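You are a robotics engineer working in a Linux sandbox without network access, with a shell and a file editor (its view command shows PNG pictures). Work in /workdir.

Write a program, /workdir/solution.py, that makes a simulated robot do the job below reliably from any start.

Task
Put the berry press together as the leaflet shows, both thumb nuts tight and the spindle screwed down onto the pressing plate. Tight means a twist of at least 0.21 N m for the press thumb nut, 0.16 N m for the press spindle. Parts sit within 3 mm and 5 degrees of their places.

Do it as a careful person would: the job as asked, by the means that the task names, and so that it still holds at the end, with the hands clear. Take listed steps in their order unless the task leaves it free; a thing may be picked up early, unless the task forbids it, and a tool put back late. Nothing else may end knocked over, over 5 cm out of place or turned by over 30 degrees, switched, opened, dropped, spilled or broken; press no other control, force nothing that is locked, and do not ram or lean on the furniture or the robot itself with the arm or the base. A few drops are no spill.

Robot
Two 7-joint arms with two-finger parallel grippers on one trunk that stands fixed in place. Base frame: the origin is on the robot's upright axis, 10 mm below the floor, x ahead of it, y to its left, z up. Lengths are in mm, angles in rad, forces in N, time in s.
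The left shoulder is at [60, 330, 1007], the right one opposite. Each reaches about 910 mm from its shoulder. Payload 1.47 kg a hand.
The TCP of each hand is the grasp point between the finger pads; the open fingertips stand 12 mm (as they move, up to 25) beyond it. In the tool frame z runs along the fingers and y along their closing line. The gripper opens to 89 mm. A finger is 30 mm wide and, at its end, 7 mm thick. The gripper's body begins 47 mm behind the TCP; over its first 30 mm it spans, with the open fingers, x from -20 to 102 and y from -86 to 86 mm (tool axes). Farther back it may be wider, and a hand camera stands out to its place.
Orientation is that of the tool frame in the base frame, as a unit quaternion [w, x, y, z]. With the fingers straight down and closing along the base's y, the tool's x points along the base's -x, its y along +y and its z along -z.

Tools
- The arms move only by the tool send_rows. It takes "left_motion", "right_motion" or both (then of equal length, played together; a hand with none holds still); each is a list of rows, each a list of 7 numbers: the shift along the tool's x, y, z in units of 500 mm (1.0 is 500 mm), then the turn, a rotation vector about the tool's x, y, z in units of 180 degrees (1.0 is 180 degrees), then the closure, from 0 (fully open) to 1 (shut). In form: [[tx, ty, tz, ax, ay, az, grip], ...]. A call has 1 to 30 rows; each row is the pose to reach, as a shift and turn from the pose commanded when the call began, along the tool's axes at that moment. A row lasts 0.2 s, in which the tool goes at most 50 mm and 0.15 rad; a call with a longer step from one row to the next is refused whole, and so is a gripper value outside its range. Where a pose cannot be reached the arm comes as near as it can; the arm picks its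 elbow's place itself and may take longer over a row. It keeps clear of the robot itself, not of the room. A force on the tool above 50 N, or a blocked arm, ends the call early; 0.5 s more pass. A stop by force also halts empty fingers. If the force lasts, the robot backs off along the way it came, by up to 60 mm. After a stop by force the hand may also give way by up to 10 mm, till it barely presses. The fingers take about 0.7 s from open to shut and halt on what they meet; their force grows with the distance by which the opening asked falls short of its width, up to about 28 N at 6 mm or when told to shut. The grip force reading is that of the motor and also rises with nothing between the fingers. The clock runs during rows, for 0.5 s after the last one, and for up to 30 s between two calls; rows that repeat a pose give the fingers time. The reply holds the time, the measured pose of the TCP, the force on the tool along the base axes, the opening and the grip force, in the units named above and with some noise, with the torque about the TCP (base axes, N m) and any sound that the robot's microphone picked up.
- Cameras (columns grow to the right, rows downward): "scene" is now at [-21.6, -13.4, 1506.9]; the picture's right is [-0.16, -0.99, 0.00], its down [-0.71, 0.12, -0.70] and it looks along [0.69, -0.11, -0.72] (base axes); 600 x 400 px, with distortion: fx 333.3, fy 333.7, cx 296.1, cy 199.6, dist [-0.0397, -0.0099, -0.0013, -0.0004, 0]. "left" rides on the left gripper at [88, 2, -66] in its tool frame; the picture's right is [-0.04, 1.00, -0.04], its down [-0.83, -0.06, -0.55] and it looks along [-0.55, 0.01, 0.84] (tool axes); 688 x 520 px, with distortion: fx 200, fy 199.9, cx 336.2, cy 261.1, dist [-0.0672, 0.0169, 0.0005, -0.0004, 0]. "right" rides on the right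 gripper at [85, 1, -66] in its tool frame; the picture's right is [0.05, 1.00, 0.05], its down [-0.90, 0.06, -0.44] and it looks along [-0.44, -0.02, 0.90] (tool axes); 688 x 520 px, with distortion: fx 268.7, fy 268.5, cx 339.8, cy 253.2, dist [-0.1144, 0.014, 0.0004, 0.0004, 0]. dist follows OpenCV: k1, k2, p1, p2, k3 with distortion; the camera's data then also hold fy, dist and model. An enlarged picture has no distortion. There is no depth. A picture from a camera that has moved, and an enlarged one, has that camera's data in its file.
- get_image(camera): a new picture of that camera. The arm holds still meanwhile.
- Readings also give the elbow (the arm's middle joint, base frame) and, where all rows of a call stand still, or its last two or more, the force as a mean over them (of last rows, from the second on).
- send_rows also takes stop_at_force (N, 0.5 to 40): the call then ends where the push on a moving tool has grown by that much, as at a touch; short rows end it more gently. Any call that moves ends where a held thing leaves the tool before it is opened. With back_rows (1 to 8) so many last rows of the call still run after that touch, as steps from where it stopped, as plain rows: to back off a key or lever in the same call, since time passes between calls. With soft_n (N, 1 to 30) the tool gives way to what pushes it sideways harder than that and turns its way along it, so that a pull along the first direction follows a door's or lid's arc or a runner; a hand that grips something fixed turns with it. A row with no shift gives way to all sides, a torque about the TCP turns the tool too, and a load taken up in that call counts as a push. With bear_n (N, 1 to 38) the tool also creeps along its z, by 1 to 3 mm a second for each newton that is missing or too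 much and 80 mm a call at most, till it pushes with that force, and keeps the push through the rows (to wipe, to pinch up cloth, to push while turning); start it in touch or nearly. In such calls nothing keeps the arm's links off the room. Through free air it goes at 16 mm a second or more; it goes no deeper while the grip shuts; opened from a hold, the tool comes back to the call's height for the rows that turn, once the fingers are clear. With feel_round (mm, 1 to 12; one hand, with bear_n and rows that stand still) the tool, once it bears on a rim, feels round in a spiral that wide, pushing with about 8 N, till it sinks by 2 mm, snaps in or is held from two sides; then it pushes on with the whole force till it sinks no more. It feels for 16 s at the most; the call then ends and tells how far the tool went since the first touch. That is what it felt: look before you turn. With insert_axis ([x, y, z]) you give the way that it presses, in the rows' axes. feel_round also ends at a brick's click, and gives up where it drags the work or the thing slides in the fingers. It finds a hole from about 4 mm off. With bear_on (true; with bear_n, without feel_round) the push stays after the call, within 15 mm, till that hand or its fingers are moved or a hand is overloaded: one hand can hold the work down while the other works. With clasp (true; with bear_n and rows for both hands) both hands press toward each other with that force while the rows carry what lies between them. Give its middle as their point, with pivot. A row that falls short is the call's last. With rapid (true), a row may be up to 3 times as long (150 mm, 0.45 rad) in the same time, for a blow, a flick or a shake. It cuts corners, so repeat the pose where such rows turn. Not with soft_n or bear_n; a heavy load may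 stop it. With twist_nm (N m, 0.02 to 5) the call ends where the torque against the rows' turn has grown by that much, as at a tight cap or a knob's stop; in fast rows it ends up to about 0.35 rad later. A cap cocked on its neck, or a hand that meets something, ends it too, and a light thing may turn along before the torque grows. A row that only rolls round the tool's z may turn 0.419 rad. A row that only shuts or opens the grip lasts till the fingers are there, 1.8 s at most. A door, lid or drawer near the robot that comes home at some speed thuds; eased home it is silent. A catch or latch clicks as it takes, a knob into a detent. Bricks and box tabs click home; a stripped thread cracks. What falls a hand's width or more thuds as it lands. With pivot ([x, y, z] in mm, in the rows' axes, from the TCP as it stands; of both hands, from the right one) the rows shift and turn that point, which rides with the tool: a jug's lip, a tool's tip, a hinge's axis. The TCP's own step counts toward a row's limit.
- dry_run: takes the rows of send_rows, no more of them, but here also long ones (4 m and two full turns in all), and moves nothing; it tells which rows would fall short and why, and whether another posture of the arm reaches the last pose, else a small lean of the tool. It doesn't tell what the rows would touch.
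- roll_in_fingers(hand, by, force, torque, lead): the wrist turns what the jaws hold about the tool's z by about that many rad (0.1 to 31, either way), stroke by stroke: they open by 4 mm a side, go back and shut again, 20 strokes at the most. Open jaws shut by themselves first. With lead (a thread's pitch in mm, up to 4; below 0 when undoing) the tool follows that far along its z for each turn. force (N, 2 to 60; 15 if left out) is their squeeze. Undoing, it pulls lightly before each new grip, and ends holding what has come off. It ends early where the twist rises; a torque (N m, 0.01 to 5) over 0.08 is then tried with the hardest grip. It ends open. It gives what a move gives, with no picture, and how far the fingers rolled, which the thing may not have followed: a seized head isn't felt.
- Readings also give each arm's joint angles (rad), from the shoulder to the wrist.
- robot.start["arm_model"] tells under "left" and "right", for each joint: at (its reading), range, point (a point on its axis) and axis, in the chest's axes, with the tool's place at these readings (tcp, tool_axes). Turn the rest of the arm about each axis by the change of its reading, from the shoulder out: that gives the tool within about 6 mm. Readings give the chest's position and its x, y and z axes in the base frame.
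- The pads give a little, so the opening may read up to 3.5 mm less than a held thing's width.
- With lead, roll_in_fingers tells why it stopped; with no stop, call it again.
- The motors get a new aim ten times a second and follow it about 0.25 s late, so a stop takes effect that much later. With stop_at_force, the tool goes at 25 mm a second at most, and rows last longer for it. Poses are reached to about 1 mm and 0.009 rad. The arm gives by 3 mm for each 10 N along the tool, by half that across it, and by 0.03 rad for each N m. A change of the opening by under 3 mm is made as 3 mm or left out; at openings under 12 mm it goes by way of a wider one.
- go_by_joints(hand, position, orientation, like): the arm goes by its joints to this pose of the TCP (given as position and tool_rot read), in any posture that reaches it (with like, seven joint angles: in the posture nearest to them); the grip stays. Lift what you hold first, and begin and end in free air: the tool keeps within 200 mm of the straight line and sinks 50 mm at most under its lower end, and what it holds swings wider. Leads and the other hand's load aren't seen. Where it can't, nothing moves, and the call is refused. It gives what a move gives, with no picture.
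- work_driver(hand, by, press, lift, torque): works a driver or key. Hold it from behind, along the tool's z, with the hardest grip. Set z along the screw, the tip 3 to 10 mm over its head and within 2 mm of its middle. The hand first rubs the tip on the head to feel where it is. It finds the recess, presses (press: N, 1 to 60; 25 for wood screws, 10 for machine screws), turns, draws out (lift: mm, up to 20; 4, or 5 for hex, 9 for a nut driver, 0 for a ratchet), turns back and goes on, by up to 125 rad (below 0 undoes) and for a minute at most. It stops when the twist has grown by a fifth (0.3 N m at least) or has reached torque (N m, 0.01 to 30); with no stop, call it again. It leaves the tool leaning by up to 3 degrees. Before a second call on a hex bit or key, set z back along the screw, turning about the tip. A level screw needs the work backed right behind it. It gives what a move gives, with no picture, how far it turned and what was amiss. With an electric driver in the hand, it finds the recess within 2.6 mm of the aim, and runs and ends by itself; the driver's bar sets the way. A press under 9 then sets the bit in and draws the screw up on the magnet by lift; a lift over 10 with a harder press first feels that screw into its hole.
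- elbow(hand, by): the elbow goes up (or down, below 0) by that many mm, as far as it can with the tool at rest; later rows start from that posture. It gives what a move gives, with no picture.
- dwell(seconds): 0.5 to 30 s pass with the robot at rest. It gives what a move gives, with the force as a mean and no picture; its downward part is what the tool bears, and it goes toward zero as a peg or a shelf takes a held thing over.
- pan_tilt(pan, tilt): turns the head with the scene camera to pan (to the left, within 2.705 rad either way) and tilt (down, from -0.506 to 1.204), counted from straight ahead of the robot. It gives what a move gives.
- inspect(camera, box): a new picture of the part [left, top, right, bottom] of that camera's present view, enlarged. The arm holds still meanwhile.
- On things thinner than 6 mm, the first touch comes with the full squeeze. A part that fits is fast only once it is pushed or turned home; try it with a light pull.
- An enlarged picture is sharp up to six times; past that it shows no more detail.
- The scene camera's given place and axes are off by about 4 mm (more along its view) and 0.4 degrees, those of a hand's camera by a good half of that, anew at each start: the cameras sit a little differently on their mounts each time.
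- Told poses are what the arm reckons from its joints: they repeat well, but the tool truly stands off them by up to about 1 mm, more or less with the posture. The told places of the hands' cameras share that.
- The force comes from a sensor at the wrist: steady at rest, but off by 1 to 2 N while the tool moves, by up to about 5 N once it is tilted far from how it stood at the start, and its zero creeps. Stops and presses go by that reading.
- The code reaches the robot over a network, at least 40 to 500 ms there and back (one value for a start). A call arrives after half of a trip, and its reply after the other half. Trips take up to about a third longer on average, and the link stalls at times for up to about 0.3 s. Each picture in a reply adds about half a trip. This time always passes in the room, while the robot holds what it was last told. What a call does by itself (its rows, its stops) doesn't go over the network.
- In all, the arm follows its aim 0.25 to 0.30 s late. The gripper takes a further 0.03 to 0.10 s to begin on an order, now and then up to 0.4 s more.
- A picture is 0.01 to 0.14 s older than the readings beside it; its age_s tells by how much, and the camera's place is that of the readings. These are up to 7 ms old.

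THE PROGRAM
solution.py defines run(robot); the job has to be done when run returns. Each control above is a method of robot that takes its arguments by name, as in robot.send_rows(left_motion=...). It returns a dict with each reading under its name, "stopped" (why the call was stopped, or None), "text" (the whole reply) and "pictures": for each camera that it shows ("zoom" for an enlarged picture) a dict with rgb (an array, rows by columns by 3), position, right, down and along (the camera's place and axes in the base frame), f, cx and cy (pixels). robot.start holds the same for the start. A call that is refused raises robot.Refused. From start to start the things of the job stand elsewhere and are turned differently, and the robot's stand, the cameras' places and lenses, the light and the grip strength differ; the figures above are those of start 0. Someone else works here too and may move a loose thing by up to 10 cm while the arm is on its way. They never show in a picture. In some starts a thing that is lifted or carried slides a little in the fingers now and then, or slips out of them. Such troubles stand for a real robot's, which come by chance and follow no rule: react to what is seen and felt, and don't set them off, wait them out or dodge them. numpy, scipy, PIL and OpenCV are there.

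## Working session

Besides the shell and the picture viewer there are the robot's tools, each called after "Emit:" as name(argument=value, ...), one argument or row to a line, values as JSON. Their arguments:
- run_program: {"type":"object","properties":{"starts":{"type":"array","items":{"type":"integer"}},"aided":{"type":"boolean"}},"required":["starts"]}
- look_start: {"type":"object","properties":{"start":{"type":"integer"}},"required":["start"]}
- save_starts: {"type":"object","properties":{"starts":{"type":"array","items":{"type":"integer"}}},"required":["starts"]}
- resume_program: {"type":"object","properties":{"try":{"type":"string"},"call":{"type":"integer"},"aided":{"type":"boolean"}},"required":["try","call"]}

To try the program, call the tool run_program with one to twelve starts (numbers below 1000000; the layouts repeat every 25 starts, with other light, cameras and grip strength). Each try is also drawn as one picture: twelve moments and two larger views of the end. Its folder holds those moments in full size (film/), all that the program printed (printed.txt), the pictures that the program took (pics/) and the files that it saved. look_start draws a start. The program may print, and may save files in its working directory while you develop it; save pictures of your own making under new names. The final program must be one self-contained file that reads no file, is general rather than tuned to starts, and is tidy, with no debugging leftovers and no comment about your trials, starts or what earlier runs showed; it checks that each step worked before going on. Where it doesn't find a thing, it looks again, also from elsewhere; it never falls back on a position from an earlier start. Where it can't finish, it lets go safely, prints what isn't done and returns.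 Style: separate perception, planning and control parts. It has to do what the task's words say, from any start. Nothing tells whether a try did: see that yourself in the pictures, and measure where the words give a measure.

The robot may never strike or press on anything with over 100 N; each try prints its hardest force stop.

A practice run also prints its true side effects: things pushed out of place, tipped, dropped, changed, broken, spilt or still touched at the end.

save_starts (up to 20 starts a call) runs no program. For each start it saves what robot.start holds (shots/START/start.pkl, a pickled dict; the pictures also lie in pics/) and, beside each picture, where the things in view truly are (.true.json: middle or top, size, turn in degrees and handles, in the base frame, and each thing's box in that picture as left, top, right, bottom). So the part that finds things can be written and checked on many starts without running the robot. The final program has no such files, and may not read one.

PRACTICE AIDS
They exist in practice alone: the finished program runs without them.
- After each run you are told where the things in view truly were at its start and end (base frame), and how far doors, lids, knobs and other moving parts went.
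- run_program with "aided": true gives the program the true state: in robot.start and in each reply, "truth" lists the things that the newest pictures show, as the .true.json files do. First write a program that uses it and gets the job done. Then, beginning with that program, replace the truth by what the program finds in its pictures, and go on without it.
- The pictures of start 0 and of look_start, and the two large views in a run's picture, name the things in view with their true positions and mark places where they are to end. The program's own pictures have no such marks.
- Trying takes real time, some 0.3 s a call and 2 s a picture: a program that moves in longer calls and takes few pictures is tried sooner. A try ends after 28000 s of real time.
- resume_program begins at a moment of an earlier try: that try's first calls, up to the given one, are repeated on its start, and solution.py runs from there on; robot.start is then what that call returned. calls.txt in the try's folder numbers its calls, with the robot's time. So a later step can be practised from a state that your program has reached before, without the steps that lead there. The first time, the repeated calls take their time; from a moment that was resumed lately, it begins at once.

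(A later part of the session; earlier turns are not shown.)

```bash
cd /workdir && cat src/a_geometry.py src/b_shapes.py
```

```text
"""Puts the berry press together: staves, hoop, plate, beam, thumb nuts, spindle.

The file has six parts: geometry, the shapes of the things, perception, planning,
control, and the job that uses them. Lengths are in mm, angles in rad, poses are
4 x 4 matrices in the base frame.
"""
import collections
import contextlib
import copy
import itertools

import cv2
import numpy as np
from scipy.optimize import linear_sum_assignment
from scipy.spatial import cKDTree
from scipy.spatial.transform import Rotation

# ======================================================================================
# Geometry
# ======================================================================================

X, Y, Z = np.eye(3)
DEG = np.pi / 180
HANDS = ("left", "right")


def norm(v):
    return np.linalg.norm(v, axis=-1)


def unit(v):
    return v / np.maximum(norm(v), 1e-12)[..., None]


def dot(a, b):
    return (a * b).sum(-1)


def wrap(angle):
    return (angle + np.pi) % (2 * np.pi) - np.pi


def heading(v):
    return np.arctan2(v[..., 1], v[..., 0])


def towards(angle):
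    """The level unit vector(s) with this heading."""
    return np.stack([np.cos(angle), np.sin(angle), np.zeros_like(angle, float)], -1)


def shift(*offset):
    pose = np.eye(4)
    pose[:3, 3] = np.ravel(offset)
    return pose


def turn(rotation_vector):
    pose = np.eye(4)
    pose[:3, :3] = cv2.Rodrigues(np.asarray(rotation_vector, float))[0]
    return pose


def frame(origin, z, x):
    """The pose with this z axis and with its x axis as near to x as can be."""
    pose = shift(origin)
    z = unit(np.asarray(z, float))
    y = unit(np.cross(z, x))
    pose[:3, :3] = np.column_stack([np.cross(y, z), y, z])
    return pose


def inverse(pose):
    return np.linalg.inv(pose)


def apply(pose, points):
    return points @ pose[:3, :3].T + pose[:3, 3]


def origin(pose):
    return pose[..., :3, 3]


def axis(pose, k):
    return pose[..., :3, k]


def rotation_vector(pose):
    return Rotation.from_matrix(pose[:3, :3]).as_rotvec()


def angle_between(a, b):
    return np.arccos(np.clip(dot(unit(a), unit(b)), -1, 1))


def swing(a, b):
    """The shortest rotation vector that takes direction a to direction b."""
    return unit(np.cross(a, b)) * angle_between(a, b)


class Prism:
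    """A convex solid: an anticlockwise outline in the xy plane of a pose, from low to high."""

    def __init__(self, outline, low, high, pose=np.eye(4)):
        self.ring = np.column_stack([np.asarray(outline, float)[:, :2], np.zeros(len(outline))])
        self.low, self.high, self.pose = low, high, pose
        sides = unit(np.cross(np.roll(self.ring, -1, 0) - self.ring, Z))
        self.normals = np.vstack([sides, Z, -Z]) @ pose[:3, :3].T
        self.offsets = np.r_[dot(sides, self.ring), high, -low] + self.normals @ origin(pose)
        self.corners = apply(pose, np.vstack([self.ring + Z * low, self.ring + Z * high]))

    def skin(self, step=5.0):
        """Points all over the surface."""
        def between(a, b):
            return np.linspace(a, b, int(np.linalg.norm(b - a) / step) + 2)

        rim = np.vstack([between(a, b)[:-1] for a, b in zip(self.ring, np.roll(self.ring, -1, 0))])
        low, high = self.ring.min(0), self.ring.max(0)
        cap = np.stack(np.meshgrid(between(low[0], high[0]), between(low[1], high[1]), 0), -1).reshape(-1, 3)
        layers = [rim + Z * z for z in between(self.low, self.high)] + [cap + Z * self.low, cap + Z * self.high]
        points = apply(self.pose, np.vstack(layers))
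        return points[self.distance(points) < 0.01]

    def distance(self, points):
        """About how far the points are outside; negative inside."""
        return (points @ self.normals.T - self.offsets).max(-1)

    def hides(self, points, eye, grow):
        """Which points can't be seen from the eye, with the solid grown by so much."""
        outside = points @ self.normals.T - self.offsets - grow
        rate = (eye - points) @ self.normals.T + 1e-9
        cross = -outside / rate
        enter = np.where(rate < 0, cross, 0).max(1, initial=0)
        leave = np.where(rate > 0, cross, 1).min(1, initial=1)
        return enter < leave


def box(xs, ys, zs, pose=np.eye(4)):
    (x0, x1), (y0, y1), (z0, z1) = sorted(xs), sorted(ys), sorted(zs)
    return Prism([(x0, y0), (x1, y0), (x1, y1), (x0, y1)], z0, z1, pose)


def drum(radius, low, high, pose=np.eye(4), sides=16):
    return Prism(radius * towards(np.arange(sides) * 2 * np.pi / sides), low, high, pose)


def ring(outer, inner, low, high, pose=np.eye(4), pieces=12):
    half = np.pi / pieces
    piece = np.vstack([outer * towards(np.array([-half, 0, half])), inner * towards(np.array([half, -half]))])
    return [Prism(piece, low, high, pose @ turn(2 * k * half * Z)) for k in range(pieces)]



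# ======================================================================================
# The shapes of the things, at their nominal size
# ======================================================================================

BOARD_TOP, RAIL_TOP, SOCKET_TOP = 12.0, 34.0, 47.0
GROOVES, SOCKET = (0.0, 45.0, 90.0, 135.0), (181.0, 112.5)
SLOT_RADIUS, SLOT_FLOOR, PAN_FLOOR, SPOUT = 59.7, 42.7, 61.6, (-117.0, 0.0, 40.0)
POST_RADIUS, POST_SHOULDER, POST_TOP = 105.0, 169.2, 202.5
SLOT_ANGLES = (22.5 + 45 * np.arange(8)) * DEG
STAVE_LENGTH, HOOP_HEIGHT, HOOP_DEPTH = 100.0, 19.3, 16.0
BEAM_HEIGHT, BUSH_TOP, NUT_HEIGHT, PLATE_HEIGHT = 18.0, 24.0, 16.0, 100.3
KNOB_FOOT, KNOB_TOP = 75.0, 95.0


def line(a, b, step=6.0):
    """Samples (point, direction) of a straight edge."""
    a, b = np.array(a, float), np.array(b, float)
    count = max(1, round(norm(b - a) / step))
    points = a + (b - a) * ((np.arange(count) + 0.5) / count)[:, None]
    return np.hstack([points, np.tile(unit(b - a), (count, 1))])


def loop(outline, z, step=6.0):
    corners = [(x, y, z) for x, y, *_ in outline]
    return np.vstack([line(a, b, step) for a, b in zip(corners, corners[1:] + corners[:1])])


def oblong(xs, ys):
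    return [(xs[0], ys[0]), (xs[1], ys[0]), (xs[1], ys[1]), (xs[0], ys[1])]


def octagon(apothem):
    return apothem / np.cos(22.5 * DEG) * towards(45 * DEG * np.arange(8))


def circle(radius, z, step=6.0, at=(0, 0)):
    out = towards(np.linspace(0, 2 * np.pi, round(2 * np.pi * radius / step), endpoint=False))
    return np.hstack([radius * out + (*at, z), np.cross(Z, out)])


class Shape:
    """A kind of thing in its own frame, whose origin is under its middle when it stands upright.

    edges are samples of its sharp edges; rods are its upright round parts, each given as
    (x, y, radius, low, high, samples), whose outline depends on where they are seen from.
    """

    def __init__(self, edges, rods, solids, step=5.0):
        self.edges, self.solids = np.vstack(edges), solids
        self.rods = np.array([(x, y, z, radius) for x, y, radius, low, high, count in rods
                              for z in np.linspace(low, high, count)]).reshape(-1, 4)
        self.skin = np.vstack([solid.skin(step) for solid in solids])
        self.bounds = np.column_stack([self.skin.min(0), self.skin.max(0)])
        self.middle = self.bounds.mean(1)
        self.radius = norm(self.skin - self.middle).max()

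    def outline(self, eye):
        """The edge samples that the thing doesn't itself hide from the eye."""
        centres, radii = self.rods[:, :3], self.rods[:, 3:]
        to_eye = (eye - centres) * (1, 1, 0)
        cosine = np.minimum(radii / norm(to_eye + 1e-9)[:, None], 1)
        front, side = unit(to_eye) * cosine, np.cross(Z, unit(to_eye)) * np.sqrt(1 - cosine**2)
        rims = np.vstack([centres + radii * (front + side), centres + radii * (front - side)])
        samples = np.vstack([self.edges, np.hstack([rims, np.tile(Z, (len(rims), 1))])])
        hidden = np.any([solid.hides(samples[:, :3], eye, -0.5) for solid in self.solids], 0)
        end_on = abs(dot(unit(eye - samples[:, :3]), samples[:, 3:])) > 0.98
        return samples[~hidden & ~end_on]


def pan_shape():
    edges = [circle(89.9, 58.5, 10), circle(85.6, 58.5, 10), loop(octagon(52.7), PAN_FLOOR),
             loop(octagon(65.3), 58.7, 18), loop(octagon(70.5), 57.7, 18)]
    for out, side in itertools.product(towards(SLOT_ANGLES), (-1.15, 1.15)):
        edges.append(line(14 * out + side * np.cross(Z, out) + PAN_FLOOR * Z,
                          42 * out + side * np.cross(Z, out) + PAN_FLOOR * Z, 9))
    rods, solids = [], [drum(90, 30, 57.5), Prism(octagon(52.7), 55, PAN_FLOOR), box((-118, -88), (-12, 12), (32, 50))]
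    for y in (-POST_RADIUS, POST_RADIUS):
        edges.append(circle(2.95, POST_TOP, 2.3, (0, y)))
        rods += [(0, y, 6.95, 75, 160, 10), (0, y, 3.8, 174, 198, 5)]
        solids += [box((-11, 11), (y * 0.84, y * 1.12), (32, 57.5)), drum(7, 55, POST_SHOULDER, shift(0, y, 0)),
                   drum(3.5, POST_SHOULDER, POST_TOP, shift(0, y, 0), 8)]
    return Shape(edges, rods, solids)


def rack_shape():
    """The board with grooves for the staves and a socket for the spindle; its origin is under the first groove."""
    board = oblong((-25, 225), (-96.5, 153))
    edges = [loop(board, BOARD_TOP - 1, 10), circle(16, SOCKET_TOP, 5, SOCKET), circle(8, SOCKET_TOP, 4, SOCKET)]
    solids = [Prism(board, 0, BOARD_TOP - 0.5), *ring(16, 8, BOARD_TOP, SOCKET_TOP, shift(*SOCKET, 0), 6)]
    for x, side in itertools.product(GROOVES, (-9, 9)):
        rail = oblong((x + side - 3, x + side + 3), (-72, 72))
        edges.append(loop(rail, RAIL_TOP, 16))
        solids.append(Prism(rail, BOARD_TOP, RAIL_TOP))
    return Shape(edges, [], solids)


def leaflet_shape():
    lean = turn(29 * DEG * Y)
    corners = apply(lean, np.array([(0, -213, 2), (0, 213, 2), (0, 213, 307), (0, -213, 307)], float))
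    edges = [line(a, b, 12) for a, b in zip(corners, np.roll(corners, -1, 0))]
    return Shape(edges, [], [box((0, 4), (-213, 213), (2, 307), lean)], 12)


def stave_shape():
    section, end = oblong((-20, 20), (-5, 5)), oblong((-18, 18), (-3, 3))
    edges = [loop(end, z, 4) for z in (0, STAVE_LENGTH)] + [loop(section, z, 3) for z in (2.8, STAVE_LENGTH - 2.8)]
    edges += [line((x, y, 5), (x, y, STAVE_LENGTH - 5), 8) for x, y in section]
    return Shape(edges, [], [Prism(section, 2.8, STAVE_LENGTH - 2.8), Prism(end, 0, STAVE_LENGTH)])


def hoop_shape():
    edges = [circle(73.6, HOOP_HEIGHT, 7), circle(55.6, HOOP_HEIGHT, 7)]
    return Shape(edges, [], ring(74, 57.6, 0, HOOP_HEIGHT))


def plate_shape():
    edges = [circle(51.7, 16), circle(51.7, 2, 12), circle(15.75, PLATE_HEIGHT, 3)]
    return Shape(edges, [(0, 0, 17.8, 25, 90, 10)], [drum(52, 0, 16, sides=24), drum(18, 16, PLATE_HEIGHT - 2)])


def beam_shape():
    bar = oblong((-16, 16), (-122, 122))
    edges = [loop(bar, BEAM_HEIGHT), loop(bar, 0, 12), circle(14.1, BUSH_TOP, 4), circle(9.05, BUSH_TOP, 4)]
    edges += [circle(4.5, BEAM_HEIGHT, 2.3, (0, y)) for y in (-POST_RADIUS, POST_RADIUS)]
    return Shape(edges, [], [Prism(bar, 0, BEAM_HEIGHT), drum(14, BEAM_HEIGHT, BUSH_TOP)])


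def nut_shape():
    edges = [circle(14.8, NUT_HEIGHT, 3), circle(4.1, NUT_HEIGHT, 1.6), circle(14.8, 4, 4), circle(7, 0, 2), circle(4.1, 0, 2)]
    return Shape(edges, [(0, 0, 15, 7, 13, 2)], [drum(15, 4, NUT_HEIGHT), drum(7, 0, 4)])


def spindle_shape():
    angles = np.linspace(0, 2 * np.pi, 36, endpoint=False)
    lobes = (23.45 + 1.7 * np.cos(6 * angles))[:, None] * towards(angles)
    rings = [(0.9, KNOB_FOOT), (1, KNOB_FOOT + 2.5), (1, KNOB_TOP - 3), (0.855, KNOB_TOP)]
    edges = [loop(share * lobes, z) for share, z in rings] + [circle(4.5, 0.5, 2)]
    rods = [(0, 0, 6.65, 14, 70, 24), (0, 0, 5.6, 3, 8, 4)] + [(x, y, 7, 80, 89, 2) for x, y, _ in 18.1 * towards(angles[::6])]
    knob = [Prism(lobes[::6], KNOB_FOOT + 2.5, KNOB_TOP - 3), Prism(0.86 * lobes[::6], KNOB_FOOT, KNOB_TOP)]
    return Shape(edges, rods, [drum(5.6, 0, KNOB_FOOT)] + knob)


PARTS = ("stave", "hoop", "plate", "beam", "nut", "spindle")  # in the leaflet's order
SHAPES = {"pan": pan_shape(), "rack": rack_shape(), "leaflet": leaflet_shape(), "stave": stave_shape(),
          "hoop": hoop_shape(), "plate": plate_shape(), "beam": beam_shape(), "nut": nut_shape(),
          "spindle": spindle_shape()}


class Thing:
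    """A thing in the room: its kind, its pose, and its size as a share of the nominal one."""

    def __init__(self, kind, pose, size):
        self.kind, self.shape, self.pose, self.size = kind, SHAPES[kind], pose, size
        self.match, self.seen = 0.0, 0  # the share of its edge samples that were last found, and how many were in view

    def at(self, pose):
        return Thing(self.kind, pose, self.size)

    def world(self, points):
        return apply(self.pose, self.size * np.asarray(points, float))

    def local(self, points):
        return (points - origin(self.pose)) @ self.pose[:3, :3] / self.size

    @property
    def middle(self):
        return self.world(self.shape.middle)

    @property
    def skin(self):
        return self.world(self.shape.skin)

    def outline(self, eye):
        samples = self.shape.outline(self.local(eye))
        return self.world(samples[:, :3]), samples[:, 3:] @ self.pose[:3, :3].T

    def distance(self, points):
        local = self.local(points)
        return self.size * np.min([solid.distance(local) for solid in self.shape.solids], 0)

    def hides(self, points, eye):
        hidden = norm(np.cross(self.middle - points, unit(eye - points))) < self.size * self.shape.radius
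        if hidden.any():
            near, eye = self.local(points[hidden]), self.local(eye)
            hidden[hidden] = np.any([solid.hides(near, eye, -0.3) for solid in self.shape.solids], 0)
        return hidden


def twins(thing):
    """The turns of a thing about its middle that leave it looking the same."""
    count = 2 if thing.kind in ("stave", "beam") else 32
    flips = [np.eye(4), turn(np.pi * X)] if thing.kind == "stave" else [np.eye(4)]
    middle = thing.size * thing.shape.middle[2] * Z
    return np.array([shift(middle) @ flip @ turn(k * 2 * np.pi / count * Z) @ shift(-middle) for flip in flips for k in range(count)])


def lean_of(thing):
    """How far the thing is from standing the right way up."""
    return angle_between(axis(thing.pose @ twins(thing), 2), Z).min()


class Seat:
    """A place on a base thing that takes another from above; the last so many mm of the way in are narrow."""

    def __init__(self, base, nominal, depth):
        self.base, self.nominal, self.depth = base, nominal, depth * base.size

    @property
    def pose(self):
        return self.base.pose @ shift(origin(self.nominal) * (self.base.size - 1)) @ self.nominal


class Scene:
    """What is known of the table and of the things on it."""

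    def __init__(self):
        self.things = []
        self.fitted = {}  # the things that are in their places in the press, with their poses in the pan's frame
        self.table, self.size = 740.0, 0.96
        self.table_edge = None
        self.ghosts = []  # things that were seen, but that the fingers didn't find
        self.setbacks = collections.Counter()  # how often a (kind, hand, tilt of the grasp) has gone wrong

    def all(self, kind):
        return [thing for thing in self.things if thing.kind == kind]

    def one(self, kind):
        return self.all(kind)[0]

    def lacks(self, kind):
        """How many things of this kind are still to be found."""
        return {"stave": len(SLOT_ANGLES), "nut": 2}.get(kind, 1) - len(self.all(kind))

    def without(self, *things):
        return [thing for thing in self.things if thing not in things]

    def loose(self, *kinds):
        """The parts, of these kinds or of any, that aren't in the press yet."""
        return [thing for thing in self.things if thing.kind in (kinds or PARTS) and thing not in self.fitted]

    def forget(self, *things):
        self.things = self.without(*things)
        self.fitted = {thing: pose for thing, pose in self.fitted.items() if thing in self.things}

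    def note_fitted(self, thing):
        self.fitted[thing] = inverse(self.one("pan").pose) @ thing.pose

    def note_if_seated(self, thing):
        for seat in self.free_seats(thing.kind):
            offset = thing.middle - thing.at(seat.pose).middle
            if norm(offset[:2]) < 3 and -25 < offset[2] < 3 and lean_of(thing) < 5 * DEG:
                self.note_fitted(thing)

    def follow_pan(self):
        for thing, pose in self.fitted.items():
            thing.pose = self.one("pan").pose @ pose

    def seats(self, kind):
        """Where the leaflet puts the things of this kind; a nut and the spindle before they are screwed down."""
        pan, basket_top = self.one("pan"), SLOT_FLOOR + STAVE_LENGTH
        if kind == "stave":
            slot = shift(SLOT_RADIUS, 0, SLOT_FLOOR) @ turn(np.pi / 2 * Z)
            return [Seat(pan, turn(angle * Z) @ slot, PAN_FLOOR - SLOT_FLOOR) for angle in SLOT_ANGLES]
        if kind == "nut":
            return [Seat(pan, shift(0, y, POST_TOP - 4.6), 4.6) for y in (-POST_RADIUS, POST_RADIUS)]
        if kind == "spindle":
            return [Seat(beam, shift(0, 0, BUSH_TOP - 10.7), 10.7) for beam in self.all("beam") if beam in self.fitted]
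        foot, rim = {"hoop": (basket_top - HOOP_DEPTH, basket_top), "beam": (POST_SHOULDER, POST_TOP),
                     "plate": (PAN_FLOOR, basket_top - HOOP_DEPTH + HOOP_HEIGHT)}[kind]
        return [Seat(pan, shift(0, 0, foot), rim - foot)]

    def free_seats(self, kind):
        taken = [thing.middle for thing in self.fitted if thing.kind == kind]
        return [seat for seat in self.seats(kind) if all(norm((origin(seat.pose) - middle)[:2]) > 12 for middle in taken)]

    def depth_on_table(self, points):
        """How far the points lie behind the table's front edge."""
        if self.table_edge is None:
            return np.full(np.shape(points)[:-1], np.inf)
        return dot(points - origin(self.table_edge), axis(self.table_edge, 0))


SHOULDER = {"left": np.array([60.0, 330, 1007]), "right": np.array([60.0, -330, 1007])}
UPPER_ARM, FOREARM, FOREARM_BEND, WRIST_OFFSET, HAND_LENGTH = 297.7, 351.2, 12.75 * DEG, 76.0, 247.0
FOREARM_ROOM = np.array([((-105, 105), (-105, 105), (-105, FOREARM))])  # a box from the wrist toward the elbow
WIDEST = 89.0


def fingertips(gap):
    """How far the fingertips stand beyond the TCP at this opening."""
    return np.sqrt(55**2 - (gap / 2 - 9) ** 2) - 30


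def hand_boxes(gap):
    """The hand as boxes ((x range), (y range), (z range)) in the tool frame."""
    face, tip = gap / 2, fingertips(gap)
    finger = [((-15, 15), (face, face + 7), (tip - 40, tip)), ((-9, 9), (face, face + 14), (tip - 40, tip - 8)),
              ((-14, 14), (face, face + 18), (-47, tip - 36)), ((-8, 8), (face, face + 32), (-60, tip - 46)),
              ((-8, 8), (face, 54 + 0.74 * face), (-88, tip - 59))]
    body = [((-23, 28), (-53, 53), (-75, -46)), ((-31, 33), (-53, 53), (-110, -75)), ((-38, 38), (-55, 55), (-185, -110)),
            ((-48, 48), (-48, 48), (-290, -185)), ((-56, -30), (-20, 20), (-132, -86))]
    camera = [((72, 109), (-15, 15), (-98, -63)), ((30, 80), (-6, 6), (-127, -88))]
    return np.array(finger + [(xs, (-ys[1], -ys[0]), zs) for xs, ys, zs in finger] + body + camera, float)
```

```bash
cd /workdir && cat src/c_perception.py
```

```text
# ======================================================================================
# Perception: the things' edges are matched to the edges in several pictures
# ======================================================================================

DIRECTION_BINS = 16
SURE = {"pan": 0.45, "rack": 0.3, "leaflet": 0.3, "stave": 0.52, "hoop": 0.55, "plate": 0.5, "beam": 0.55, "nut": 0.54, "spindle": 0.48}


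class Camera:
    """A camera's lens, its told place on its carrier, and how far that place is found to be off."""

    def __init__(self, name, picture, carrier):
        self.name, self.lens = name, picture
        self.mount = inverse(carrier) @ frame(picture["position"], picture["along"], picture["right"])
        self.error = np.zeros(6)
        self.doubt = np.repeat([5, 0.007] if name == "scene" else [2.5, 0.004], 3)

    def box_round(self, point, radius, carrier):
        """The part of the picture that shows all within this radius of the point."""
        seen = apply(inverse(carrier @ self.mount), point)
        ray = seen[:2] / max(seen[2], 1.0)
        k1, k2 = self.lens.get("dist", (0, 0))[:2]
        bend = 1 + k1 * min(ray @ ray, 2) + k2 * min(ray @ ray, 2) ** 2
        size = np.array(self.lens["rgb"].shape[1::-1])
        half = size * np.clip(radius * self.lens["f"] / max(seen[2], 1.0) / size[1], 1 / 12, 1 / 2)
        middle = np.clip(ray * bend * self.lens["f"] + (self.lens["cx"], self.lens["cy"]), half, size - half)
        return [int(round(side)) for side in (*(middle - half), *(middle + half))]


class View:
    """An enlarged picture of a point, with the parts of the robot that may be in the way."""

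    def __init__(self, camera, picture, point, robot_parts):
        self.camera, self.sway = camera, 1.5 if camera.name == "scene" else 0.5
        self.told = frame(picture["position"], picture["along"], picture["right"])
        self.robot_parts = [part for part in robot_parts if part.distance(origin(self.told)) > 12]
        self.focal, self.centre = picture["f"], np.array([picture["cx"], picture["cy"]]) - 0.5
        self.pixel = max(dot(point - origin(self.told), axis(self.told, 2)), 50) / self.focal
        opponent = np.float32([[0.58, 0.58, 0.58], [1.2, -1.2, 0], [0.55, 0.55, -1.1]])
        self.image = cv2.GaussianBlur(np.sqrt(picture["rgb"] * np.float32(255)) @ opponent.T, (0, 0), 0.9)
        slopes = [cv2.Sobel(self.image, -1, *order, scale=1 / 8) for order in ((1, 0), (0, 1))]
        self.faint = max(1.5, 2.2 * float(np.median(norm(np.dstack(slopes)[::3, ::3]))))
        self.edge_maps = self.known_edges = None

    @property
    def pose(self):
        return self.told @ shift(self.camera.error[:3]) @ turn(self.camera.error[3:])

    def project(self, points):
        seen = apply(inverse(self.pose), points)
        return seen[..., :2] * (self.focal / np.maximum(seen[..., 2:], 1)) + self.centre

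    def frames(self, pixels):
        return ((pixels > 3) & (pixels < np.array(self.image.shape[1::-1]) - 4)).all(-1)

    def shows(self, points, things):
        """Which points are in the picture, and hidden neither by the robot nor by these things."""
        eye, shown = origin(self.pose), self.frames(self.project(points))
        for part in self.robot_parts:
            shown &= ~part.hides(points, eye, 0.8)
        for thing in things:
            shown &= ~thing.hides(points, eye)
        return shown

    def visible_edges(self, thing, others):
        """The thing's edge samples that this view should show, in the thing's own frame."""
        points, directions = thing.outline(origin(self.pose))
        shown = self.shows(points, others)
        return thing.local(points[shown]), directions[shown] @ thing.pose[:3, :3]

    def straight_edges(self):
        """The lines of sight to both ends of each longer straight edge in the picture."""
        layers = [np.clip(layer - np.median(layer) + 150, 0, 255).astype(np.uint8) for layer in cv2.split(self.image * np.float32((0.8, 2, 2)))]
        found = [cv2.createLineSegmentDetector(0, 0.6).detect(layer)[0] for layer in layers]
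        ends = np.vstack([np.empty((0, 1, 4))] + [lines for lines in found if lines is not None]).reshape(-1, 2, 2)
        ends = ends[np.argsort(-norm(ends[:, 0] - ends[:, 1]))[:400]]
        return np.dstack([(ends - self.centre) / self.focal, np.ones((len(ends), 2))]) @ self.pose[:3, :3].T

    def colours(self, points):
        pixels = self.project(points).astype(np.float32).reshape(-1, points.shape[-2], 2)
        return cv2.remap(self.image, pixels, None, cv2.INTER_LINEAR, borderMode=cv2.BORDER_REPLICATE).reshape(points.shape)

    def find_edges(self):
        """One map for each direction: how clear an edge of that direction runs close to each pixel."""
        dx, dy = [cv2.Sobel(self.image, -1, *order, scale=1 / 8) for order in ((1, 0), (0, 1))]
        cosine, sine = [cv2.GaussianBlur(part, (0, 0), 0.8) for part in (dot(dy, dy) - dot(dx, dx), -2 * dot(dx, dy))]
        power, twice = cv2.cartToPolar(cosine, sine)
        crest = power / (cv2.dilate(power, np.ones((3, 3))) + 1e-6)
        clear = 255 * np.minimum(1.3 * crest, 1) * power / (power + self.faint**2)
        reach = int(np.clip(round(1.3 / self.pixel), 1, 5))
        disc = cv2.getStructuringElement(cv2.MORPH_ELLIPSE, (2 * reach + 1,) * 2)
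        twice, steps = (twice * (255.9 / 2 / np.pi)).astype(np.uint8), np.arange(256) * 2 * np.pi / 256
        maps = []
        for k in range(DIRECTION_BINS):
            tuning = np.exp(-(wrap(steps - 2 * np.pi * k / DIRECTION_BINS) / (36 * DEG)) ** 4).astype(np.float32)
            maps.append(cv2.GaussianBlur(cv2.dilate((clear * tuning[twice]).astype(np.uint8), disc), (0, 0), 0.6 * reach))
        maps = np.array(maps, np.int16)
        return np.pad((maps - maps.sum(0, np.int16) // (2 * DIRECTION_BINS))[:, 3:-3, 3:-3], ((0, 0), (3, 3), (3, 3)))

    def cells(self, points, directions):
        """Where edge samples fall in the maps: (direction, row, column)."""
        to_camera = inverse(self.pose).astype(np.float32)
        seen, along = apply(to_camera, np.float32(points)), np.float32(directions) @ to_camera[:3, :3].T
        depth = np.maximum(seen[..., 2], 1)
        u, v = seen[..., 0] / depth, seen[..., 1] / depth
        slope = np.arctan2(along[..., 1] - v * along[..., 2], along[..., 0] - u * along[..., 2])
        bins = np.rint(slope * (DIRECTION_BINS / np.pi)).astype(int) % DIRECTION_BINS
        columns = np.clip(u * self.focal + self.centre[0] + 0.5, 0, self.image.shape[1] - 1).astype(int)
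        rows = np.clip(v * self.focal + self.centre[1] + 0.5, 0, self.image.shape[0] - 1).astype(int)
        return bins, rows, columns

    def discount(self, things):
        """From now on, the edges of these things count for little as a sign of any other."""
        self.known_edges = np.zeros((DIRECTION_BINS, *self.image.shape[:2]), np.uint8)
        for thing in things:
            points, directions = self.visible_edges(thing, [other for other in things if other is not thing])
            points, directions = thing.world(points), directions @ thing.pose[:3, :3].T
            ends = np.rint(self.project(np.stack([points - 9 * directions, points + 9 * directions], 1))).astype(int)
            for k, (a, b) in zip(self.cells(points, directions)[0], ends.tolist()):
                for near in (k - 1, k, k + 1):
                    cv2.line(self.known_edges[near % DIRECTION_BINS], a, b, 1, int(3 / self.pixel) + 1)

    def worth(self, cells):
        return np.float32(1 if self.known_edges is None else 1 - 0.6 * self.known_edges[cells])

    def support(self, points, directions):
        """How clearly (0 to 1) the picture has an edge near each point and along its direction."""
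        if self.edge_maps is None:
            self.edge_maps = self.find_edges()
        cells = self.cells(points, directions)
        return self.edge_maps[cells] * (self.worth(cells) / 255)

    def nearest_edges(self, points, directions, reach):
        """For each edge sample: the way across it, how far that way the picture has it, and how clearly."""
        across = unit(np.cross(directions, points - origin(self.pose)))
        step = self.pixel / 2
        offsets = step * np.arange(-round(reach / step) - 3, round(reach / step) + 4)
        lines = points[:, None] + across[:, None] * offsets[:, None]
        profile = np.mean([self.colours(lines + k * self.pixel * directions[:, None]) for k in (-2, 0, 2)], 0)
        slope, offsets = norm(profile[:, 4:] - profile[:, :-4]) / 2, offsets[3:-3]
        peaks = slope[:, 1:-1] * (slope[:, 1:-1] >= slope[:, 2:]) * (slope[:, 1:-1] > slope[:, :-2])
        clear = peaks**2 / (peaks**2 + self.faint**2)
        best = np.argmax(clear * peaks**0.3 * np.exp(-((offsets / reach) ** 2)), 1)
        worth = self.worth(self.cells(points + across * offsets[best, None], directions))
        return across, offsets[best], worth * clear[np.arange(len(best)), best]


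class Play:
    """How far a thing may be from where it is thought to be: shifts, turns (degrees) and growth."""

    def __init__(self, shifts, turns, growth=0.0, axes=np.eye(4)):
        self.spread = np.r_[np.broadcast_to(shifts, 3), np.broadcast_to(turns, 3) * DEG, growth] + 1e-6
        self.axes = axes[:3, :3]


def resting_play(thing, spread):
    """The play of a thing at rest: one that stands squarely on something stays on it."""
    if thing.kind in ("pan", "rack", "stave") and abs(axis(thing.pose, 2)[2]) > np.cos(2 * DEG):
        return Play((spread, spread, 0.1), (0.05, 0.05, spread))
    return Play(spread, spread)


def fit(views, plays, others, reaches=(4, 2.5, 1.5, 1.2), calibrate=False):
    """Moves the things (the keys of plays) onto their edges in the views, and notes how well each matches.

    Each view may be off a little as a whole; with calibrate, the cameras' errors are found too.
    """
    things = list(plays)
    cameras = list(dict.fromkeys(view.camera for view in views)) if calibrate else []
    spreads = {**{thing: plays[thing].spread for thing in things}, **{camera: camera.doubt for camera in cameras},
               **{view: np.full(3, view.sway) for view in views}}
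    ends = np.cumsum([len(spread) for spread in spreads.values()])
    block = {key: slice(end - len(spread), end) for (key, spread), end in zip(spreads.items(), ends)}
    spread, state = np.concatenate(list(spreads.values())), np.zeros(ends[-1])
    for camera in cameras:
        state[block[camera]] = camera.error
    samples = {}
    for stage, reach in enumerate(reaches):
        rows, found = [], []
        for view, (number, thing) in itertools.product(views, enumerate(things)):
            eye, camera_axes = origin(view.pose), view.pose[:3, :3]
            if stage in (0, len(reaches) - 2):
                samples[view, thing] = view.visible_edges(thing, [other for other in things + others if other is not thing])
            points, directions = samples[view, thing]
            if not len(points):
                continue
            points, directions, wide = thing.world(points), directions @ thing.pose[:3, :3].T, max(reach, 2.2 * view.pixel)
            across, offsets, clear = view.nearest_edges(points + state[block[view]], directions, wide)
            arms, axes, row = points - thing.middle, plays[thing].axes, np.zeros((len(points), len(state)))
            row[:, block[thing]] = np.column_stack([across @ axes, np.cross(arms, across) @ axes, dot(arms, across)])
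            row[:, block[view]] = across
            if calibrate:
                row[:, block[view.camera]] = -np.hstack([across @ camera_axes, np.cross(points - eye, across) @ camera_axes])
            rows.append(row)
            found.append(np.column_stack([offsets, clear, np.full((len(row), 2), (wide / 2, number))]))
        if not rows:
            break
        rows, (offsets, clear, scatter, owner) = np.vstack(rows) * spread, np.vstack(found).T
        misses = offsets
        for slack in (3, 2, 1.5, 1, 1, 1):
            weighted = rows.T * clear / (1 + (misses / scatter / slack) ** 2) ** 2 / (2 * scatter) ** 2
            step = np.linalg.solve(weighted @ rows + np.eye(len(state)), weighted @ offsets - state / spread)
            misses = offsets - rows @ step
        step *= spread
        state += step
        for camera in cameras:
            camera.error = state[block[camera]].copy()
        for number, thing in enumerate(things):
            move, axes, middle = step[block[thing]], plays[thing].axes, thing.middle
            thing.pose, thing.size = turn(axes @ move[3:6]) @ thing.pose, thing.size * (1 + move[6])
            thing.pose = shift(middle + axes @ move[:3] - thing.middle) @ thing.pose
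            hits = (clear * np.exp(-((misses / scatter / 1.3) ** 2)))[owner == number]
            thing.match, thing.seen = hits.sum() / (len(hits) + 10), len(hits)


def probe(views, poses, samples):
    """For many poses at once: how well the views bear out edge samples, given for each view in the poses' frame."""
    turned, total = np.float32(poses[:, :3, :3].transpose(0, 2, 1)), 0
    for view, (points, directions) in zip(views, samples):
        total = total + view.support(np.float32(points) @ turned + origin(poses)[:, None], np.float32(directions) @ turned).sum(1)
    return total


def line_up(view, thing, others):
    """Corrects roughly which way the view's camera looks, so that a known thing falls on its edges in the picture."""
    points, directions = view.visible_edges(thing, others)
    offsets = level_grid(np.zeros(3), 24, 1.5).reshape(-1, 3)
    poses = np.array([shift(view.pose[:3, :3] @ offset) @ thing.pose for offset in offsets])
    best = offsets[probe([view], poses, [(thing.size * points, directions)]).argmax()]
    view.camera.error[3:] += np.cross(best, Z) / norm(thing.middle - origin(view.pose))


def refit(views, thing, plays, others, poses=()):
    """Like fit; but where one of these other poses of the thing proves clearly better, that one is taken."""
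    starts = [thing]
    if len(poses):
        samples = [view.visible_edges(thing, others + [other for other in plays if other is not thing]) for view in views]
        borne = probe(views, poses, [(thing.size * points, directions) for points, directions in samples])
        starts += first(4, distinct(thing.at(poses[k]) for k in np.argsort(-borne)))
    trials = []
    for start in starts:
        copies = {other: other.at(start.pose if other is thing else other.pose) for other in plays}
        fit(views, {copies[other]: play for other, play in plays.items()}, others, (5, 3.5, 2.5, 1.5, 1, 0.8))
        trials.append((copies[thing].match + 0.03 * (start is thing), copies))
    for other, best in max(trials, key=lambda trial: trial[0])[1].items():
        other.pose, other.match, other.seen = best.pose, best.match, best.seen


def along_seat(thing):
    """The poses that a thing may have further up or down in its seat."""
    rolls = range(0, 60, 6) if thing.kind == "spindle" else [0]
    return np.array([shift(rise * Z) @ thing.pose @ turn(roll * DEG * Z) for rise in range(-20, 21, 2) for roll in rolls])


def level_grid(centre, span, cell):
    """Points of a level square grid, so many cells either way from the centre."""
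    steps = cell * np.arange(-span, span + 1)
    return np.float32(centre + np.stack(np.meshgrid(steps, steps, 0, indexing="ij"), -1)[:, :, 0])


def summits(heights, count, apart=2):
    """The grid cells of the highest local maxima."""
    tops = np.argwhere(heights >= cv2.dilate(heights, np.ones((2 * apart + 1,) * 2)))
    return tops[np.argsort(-heights[tuple(tops.T)])[:count]]


def sweep(views, guesses, radius, cell=2.0):
    """Slides each guess over a level square round its place; yields places, those best borne out by edges first."""
    centre = guesses[0].middle * (1, 1, 0)
    extent = max(norm((guess.middle - centre)[:2]) + 1.2 * guess.size * guess.shape.radius for guess in guesses)
    span, border = round(radius / cell), int(extent / cell) + 2
    grid = level_grid(centre, span + border, cell)
    compass = np.array([direction * np.cos(rise) + Z * np.sin(rise) for rise, number in ((0, 32), (0.35, 24), (0.9, 10))
                        for direction in towards(np.arange(number) * 2 * np.pi / number)][16:] + [Z])
    eye = np.mean([origin(view.pose) for view in views], 0)
    layers, peaks = {}, []
    for guess in guesses:
        points, directions = [part[:: len(part) // 160 + 1] for part in guess.outline(eye)]
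        cells = np.rint((points - centre) / (cell, cell, 1.5 * cell)).astype(int) + (border, border, 0)
        total = np.zeros((2 * span + 1,) * 2, np.int16)
        for (i, j, level), way in zip(cells.tolist(), abs(directions @ compass.T).argmax(1).tolist()):
            if (level, way) not in layers:
                layer = np.mean([view.support(grid + 1.5 * cell * level * Z, compass[way]) for view in views], 0)
                layers[level, way] = (120 * layer).astype(np.int8)
            total += layers[level, way][i : i + 2 * span + 1, j : j + 2 * span + 1]
        peaks += [(total[i, j] / len(points), guess, (i - span, j - span, 0)) for i, j in summits(total, 40)]
    peaks.sort(key=lambda peak: -peak[0])
    return distinct(guess.at(shift(cell * np.array(cells)) @ guess.pose) for _, guess, cells in peaks[:500])


def distinct(things):
    """Yields those of the things that aren't nearly the same as an earlier one."""
    kept = np.empty((0, 12))
    for thing in things:
        marks = np.r_[thing.middle / 4.5, thing.pose[:3, :3].ravel() / 0.3]
        if (abs(kept - marks).max(1) > 1).all():
            kept = np.vstack([kept, marks])
            yield thing


def first(count, things):
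    return list(itertools.islice(things, count))


def is_there(thing, strictness=1.0):
    """Whether a thing that was known has been seen again well enough."""
    return thing.match > 0.75 * strictness * SURE[thing.kind] * thing.seen / (thing.seen + 10)


def by_match(things):
    return sorted(things, key=lambda thing: -thing.match)


def attitudes(kind, fallen):
    """The ways that a thing may lie about, or may have come to lie in a fall: (height of its underside, rotation)."""
    def ways(floors, rotation, span, step):
        return [(floor, turn(angle * DEG * Z) @ rotation) for floor in floors for angle in np.arange(-span / 2, span / 2, step)]

    def tilted(floors, tilts, step):
        return [way for tilt in tilts for way in ways(floors, turn(tilt * DEG * Y), 360, step / max(np.sin(tilt * DEG), 0.001))]

    upright, low, high = np.eye(4), (0, 6, BOARD_TOP), (22, RAIL_TOP, 45, PAN_FLOOR - 2)
    if kind in ("rack", "leaflet"):
        return ways([0], upright, 90, 1.5)
    if kind == "stave":
        return ways((0, BOARD_TOP) + fallen * (SLOT_FLOOR,), upright, 180, 7.5)
    if kind == "beam":
        lies = [((0, BOARD_TOP, 24), 0), ([BOARD_TOP], 3.5)] + fallen * [(low, slope) for slope in (3, 7, 11, 15)]
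        return [way for floors, slope in lies for way in ways(floors, turn(slope * DEG * X), 360 if slope else 180, 2)]
    if kind == "spindle":
        standing = ways([BOARD_TOP], upright, 60, 15) + ways((0, BOARD_TOP), turn(np.pi * Y), 60, 15)
        lying = tilted([0], (66.5, 76, 86, 100), 5) + tilted([BOARD_TOP], (76, 92), 5)
        return standing + lying + fallen * tilted(low + high, (55, 70, 85, 100), 6)
    if kind == "nut":
        return tilted(low + (RAIL_TOP,), (0, 180), 1) + tilted((0, BOARD_TOP), [25], 12) + fallen * tilted(low + high, (0, 25, 55, 90, 125, 155, 180), 15)
    return tilted(low, [0], 1) + fallen * tilted(low + high, (0, 6, 12, 19, 27) if kind == "hoop" else (0, 7, 15, 104, 112, 120), 6)


def dark_spots(views, scene, centre, radius):
    """Where all views show something as dark and as large as the spindle's knob, lying or standing."""
    spots = []
    for height in (28, 58, 92):
        grid = level_grid((*centre[:2], scene.table + height), round(radius / 4), 4)
        shown = np.array([view.shows(grid.reshape(-1, 3), scene.things).reshape(grid.shape[:2]) for view in views])
        light = np.array([abs(view.colours(grid)) @ (1, 1, 0.4) / np.median(view.image[::4, ::4, 0]) for view in views])
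        seen = (shown.sum(0) >= min(2, len(views))) & (scene.depth_on_table(grid) > 0)
        dark = cv2.GaussianBlur(seen * np.maximum(1 - (light * shown).max(0), 0), (0, 0), 2.5)
        spots += [(dark[i, j], grid[i, j]) for i, j in summits(dark, 2, 8)]
    return [spot for darkness, spot in sorted(spots, key=lambda spot: -spot[0])[:4] if darkness > 0.1]


def loose_edges(views, scene):
    """Straight edges in space that all views show, and that belong neither to the table nor to a known thing."""
    edges = [np.empty((0, 2, 3))]
    for (a, rays_a), (b, rays_b) in itertools.permutations([(origin(view.pose), view.straight_edges()) for view in views], 2):
        planes_a, planes_b = [unit(np.cross(rays[:, 0], rays[:, 1])) for rays in (rays_a, rays_b)]
        ends = a + rays_a[:, None] * (planes_b @ (b - a) / (rays_a @ planes_b.T + 1e-9)).transpose(0, 2, 1)[..., None]
        sight, length, height = unit(ends.mean(2) - b), norm(ends[:, :, 0] - ends[:, :, 1]), ends[..., 2].mean(2) - scene.table
        within = dot(unit(rays_b[:, 0]) - sight, unit(rays_b[:, 1]) - sight) < 0
        edges.append(ends[within & (abs(planes_a @ planes_b.T) < 0.98) & (abs(length - 62) < 42) & (abs(height - 85) < 80)])
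    edges = np.vstack(edges)
    points, directions = np.linspace(edges[:, 0], edges[:, 1], 8, axis=1), unit(edges[:, 1] - edges[:, 0])[:, None]
    borne = np.mean([view.support(points, directions).mean(1) for view in views], 0)
    apart = np.min([thing.distance(points[:, 1::3]) for thing in scene.things], 0).mean(1)
    ranks = np.argsort(-(borne * (apart > 2.5)) ** 4 * norm(edges[:, 1] - edges[:, 0]))[:1500]
    better_parallels = np.tril(abs(directions[ranks, 0] @ directions[ranks, 0].T) > 0.99, -1).sum(1)
    return edges[np.union1d(ranks[:70], ranks[better_parallels < 4][:70])]


def fallen_staves(views, scene):
    """Yields staves, lying or leaning anyhow, that have one of the loose edges as a long edge; the likeliest first."""
    section, length, guesses = scene.size * np.array(oblong((-20, 20), (-5, 5))), scene.size * STAVE_LENGTH, []
    wires = np.vstack([loop(section, z, 10) for z in (2, length - 2)] + [line((x, y, 0), (x, y, length), 14) for x, y in section])
    rolls = np.array([turn(roll * DEG * Z) @ shift(x, y, -length / 2) for roll in range(0, 360, 6) for x, y in section[:2]])
    for a, b in loose_edges(views, scene):
        slack = max(length - norm(b - a), 0) / 2
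        poses = np.vstack([frame((a + b) / 2, b - a, X + Y) @ shift(slide * Z) @ rolls for slide in np.arange(-slack, slack + 1, 3)])
        borne = probe(views, poses, [(wires[:, :3], wires[:, 3:])] * len(views))
        guesses += [(borne[k], Thing("stave", poses[k], scene.size)) for k in np.argsort(-borne)[:3]]
    return distinct(guess for _, guess in sorted(guesses, key=lambda guess: -guess[0]))


def search(views, scene, kind, centre, radius, count=1, fallen=False):
    """Up to so many things of this kind that the views show round the centre, the best matches first."""
    def candidates(spot, anchor, reach):
        guesses = []
        for floor, rotation in attitudes(kind, fallen):
            guess = Thing(kind, rotation, 1.0 if kind == "leaflet" else scene.size)
            offset = (*(spot - guess.world(anchor))[:2], scene.table + guess.size * floor - guess.skin[:, 2].min())
            guesses.append(guess.at(shift(offset) @ guess.pose))
        return sweep(views, guesses, reach, max(2.0, 2 * min(view.pixel for view in views)))

    if kind == "spindle":
        found = (guess for spot in dark_spots(views, scene, centre, radius + 30) for guess in first(4, candidates(spot, 85 * Z, 16)))
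        return best_fits(views, scene, (guess.at(guess.pose @ turn(roll * DEG * Z)) for guess in found for roll in (0, 20, 40)), 1)
    guesses = candidates(centre, SHAPES[kind].middle, radius)
    if kind == "stave" and fallen:
        guesses = filter(None, itertools.chain.from_iterable(itertools.zip_longest(fallen_staves(views, scene), guesses)))
    return best_fits(views, scene, guesses, count)


def best_fits(views, scene, guesses, count):
    """Fits the guesses, a dozen at a time, and gives the best that rest on something and are in nothing else's place."""
    kept, others = [], [thing for thing in scene.things if thing.kind != "leaflet"]

    def possible(thing, slack):
        height, depth = thing.skin[:, 2].min() - scene.table, overlap(thing, others + kept)
        afloat = height > (24 if thing.kind == "beam" else BOARD_TOP) + slack and depth < -2 * slack
        return (scene.depth_on_table(thing.middle) > 0 and height > -2 * slack and depth < slack and not afloat
                and all(norm(thing.middle - ghost.middle) > 5 for ghost in scene.ghosts))

    doubtful, misses = [], 0
    while len(kept) < count and misses < 2:
        batch, known = first(12, (guess for guess in guesses if possible(guess, 4.5))), len(kept)
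        for guess in batch:
            fit(views, {guess: resting_play(guess, 4) if len(views) > 1 else Play((6, 6, 0), (0, 0, 4))}, others + kept)
        for guess in by_match(batch):
            if len(kept) < count and possible(guess, 3):
                (kept if guess.match > SURE[guess.kind] else doubtful).append(guess)
        misses += len(kept) == known
    return (by_match(kept) + by_match(doubtful)[:1])[:count]


def overlap(thing, others):
    """How deep the thing and any of the others reach into each other; negative if they are apart."""
    depth, cores = -10.0, thing.world([solid.corners.mean(0) for solid in thing.shape.solids])
    for other in others:
        if norm(thing.middle - other.middle) < thing.shape.radius + other.shape.radius + 10:
            near = other.skin[norm(other.skin - thing.middle) < thing.shape.radius]
            depth = max(depth, -np.r_[other.distance(np.vstack([thing.skin, cores])), thing.distance(near)].min())
    return depth


def glimpse_pan(view, scene, centre):
    """The likeliest pans in one view, taking the table to be about as high as tables are."""
    guesses = [Thing("pan", shift(*centre[:2], scene.table) @ turn(angle * DEG * Z), size)
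               for angle in range(-48, 49, 3) for size in np.arange(0.89, 1.06, 0.025)]
    found = first(8, sweep([view], guesses, 220, 2.5))
    for guess in found:
        fit([view], {guess: Play((5, 5, 0), (0, 0, 4), 0.02)}, [])
    return first(2, distinct(by_match(found)))


def size_up_pan(views, rough):
    """The pan's height, size and place from several views, given roughly where it is."""
    guesses = [Thing("pan", shift(rise * Z) @ rough.pose @ turn(angle * DEG * Z), rough.size * growth)
               for rise in range(-30, 31, 3) for angle in (-2, 0, 2) for growth in (0.975, 1, 1.025)]
    found = first(4, sweep(views, guesses, 50))
    for guess in found:
        fit(views, {guess: Play(4, (0.1, 0.1, 3), 0.02)}, [], (4, 3, 2, 1.5, 1.2))
    return by_match(found)[0]


def find_table_edge(views, scene):
    """The table's front edge as a pose whose x points onto the table: the first long edge before the rack."""
    rack = scene.one("rack")
    start = rack.world((-25, -96.5, 0))
    angles, gaps = heading(axis(rack.pose, 0)) + np.arange(-16, 16, 0.25) * DEG, np.arange(4.0, 130)
    ahead, along = towards(angles)[:, None, None], towards(angles + np.pi / 2)[:, None, None]
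    points = start - gaps[:, None, None] * ahead - np.arange(10.0, 330, 5)[:, None] * along
    borne = np.mean([view.support(points, along).mean(-1) for view in views], 0)
    best = borne.max(0)
    nearest = np.argmax(best > 0.8 * best.max())
    nearest += np.argmax(best[nearest : nearest + 6])
    angle = angles[borne[:, nearest].argmax()]
    return shift(start - gaps[nearest] * towards(angle)) @ turn(angle * Z), best[nearest]
```

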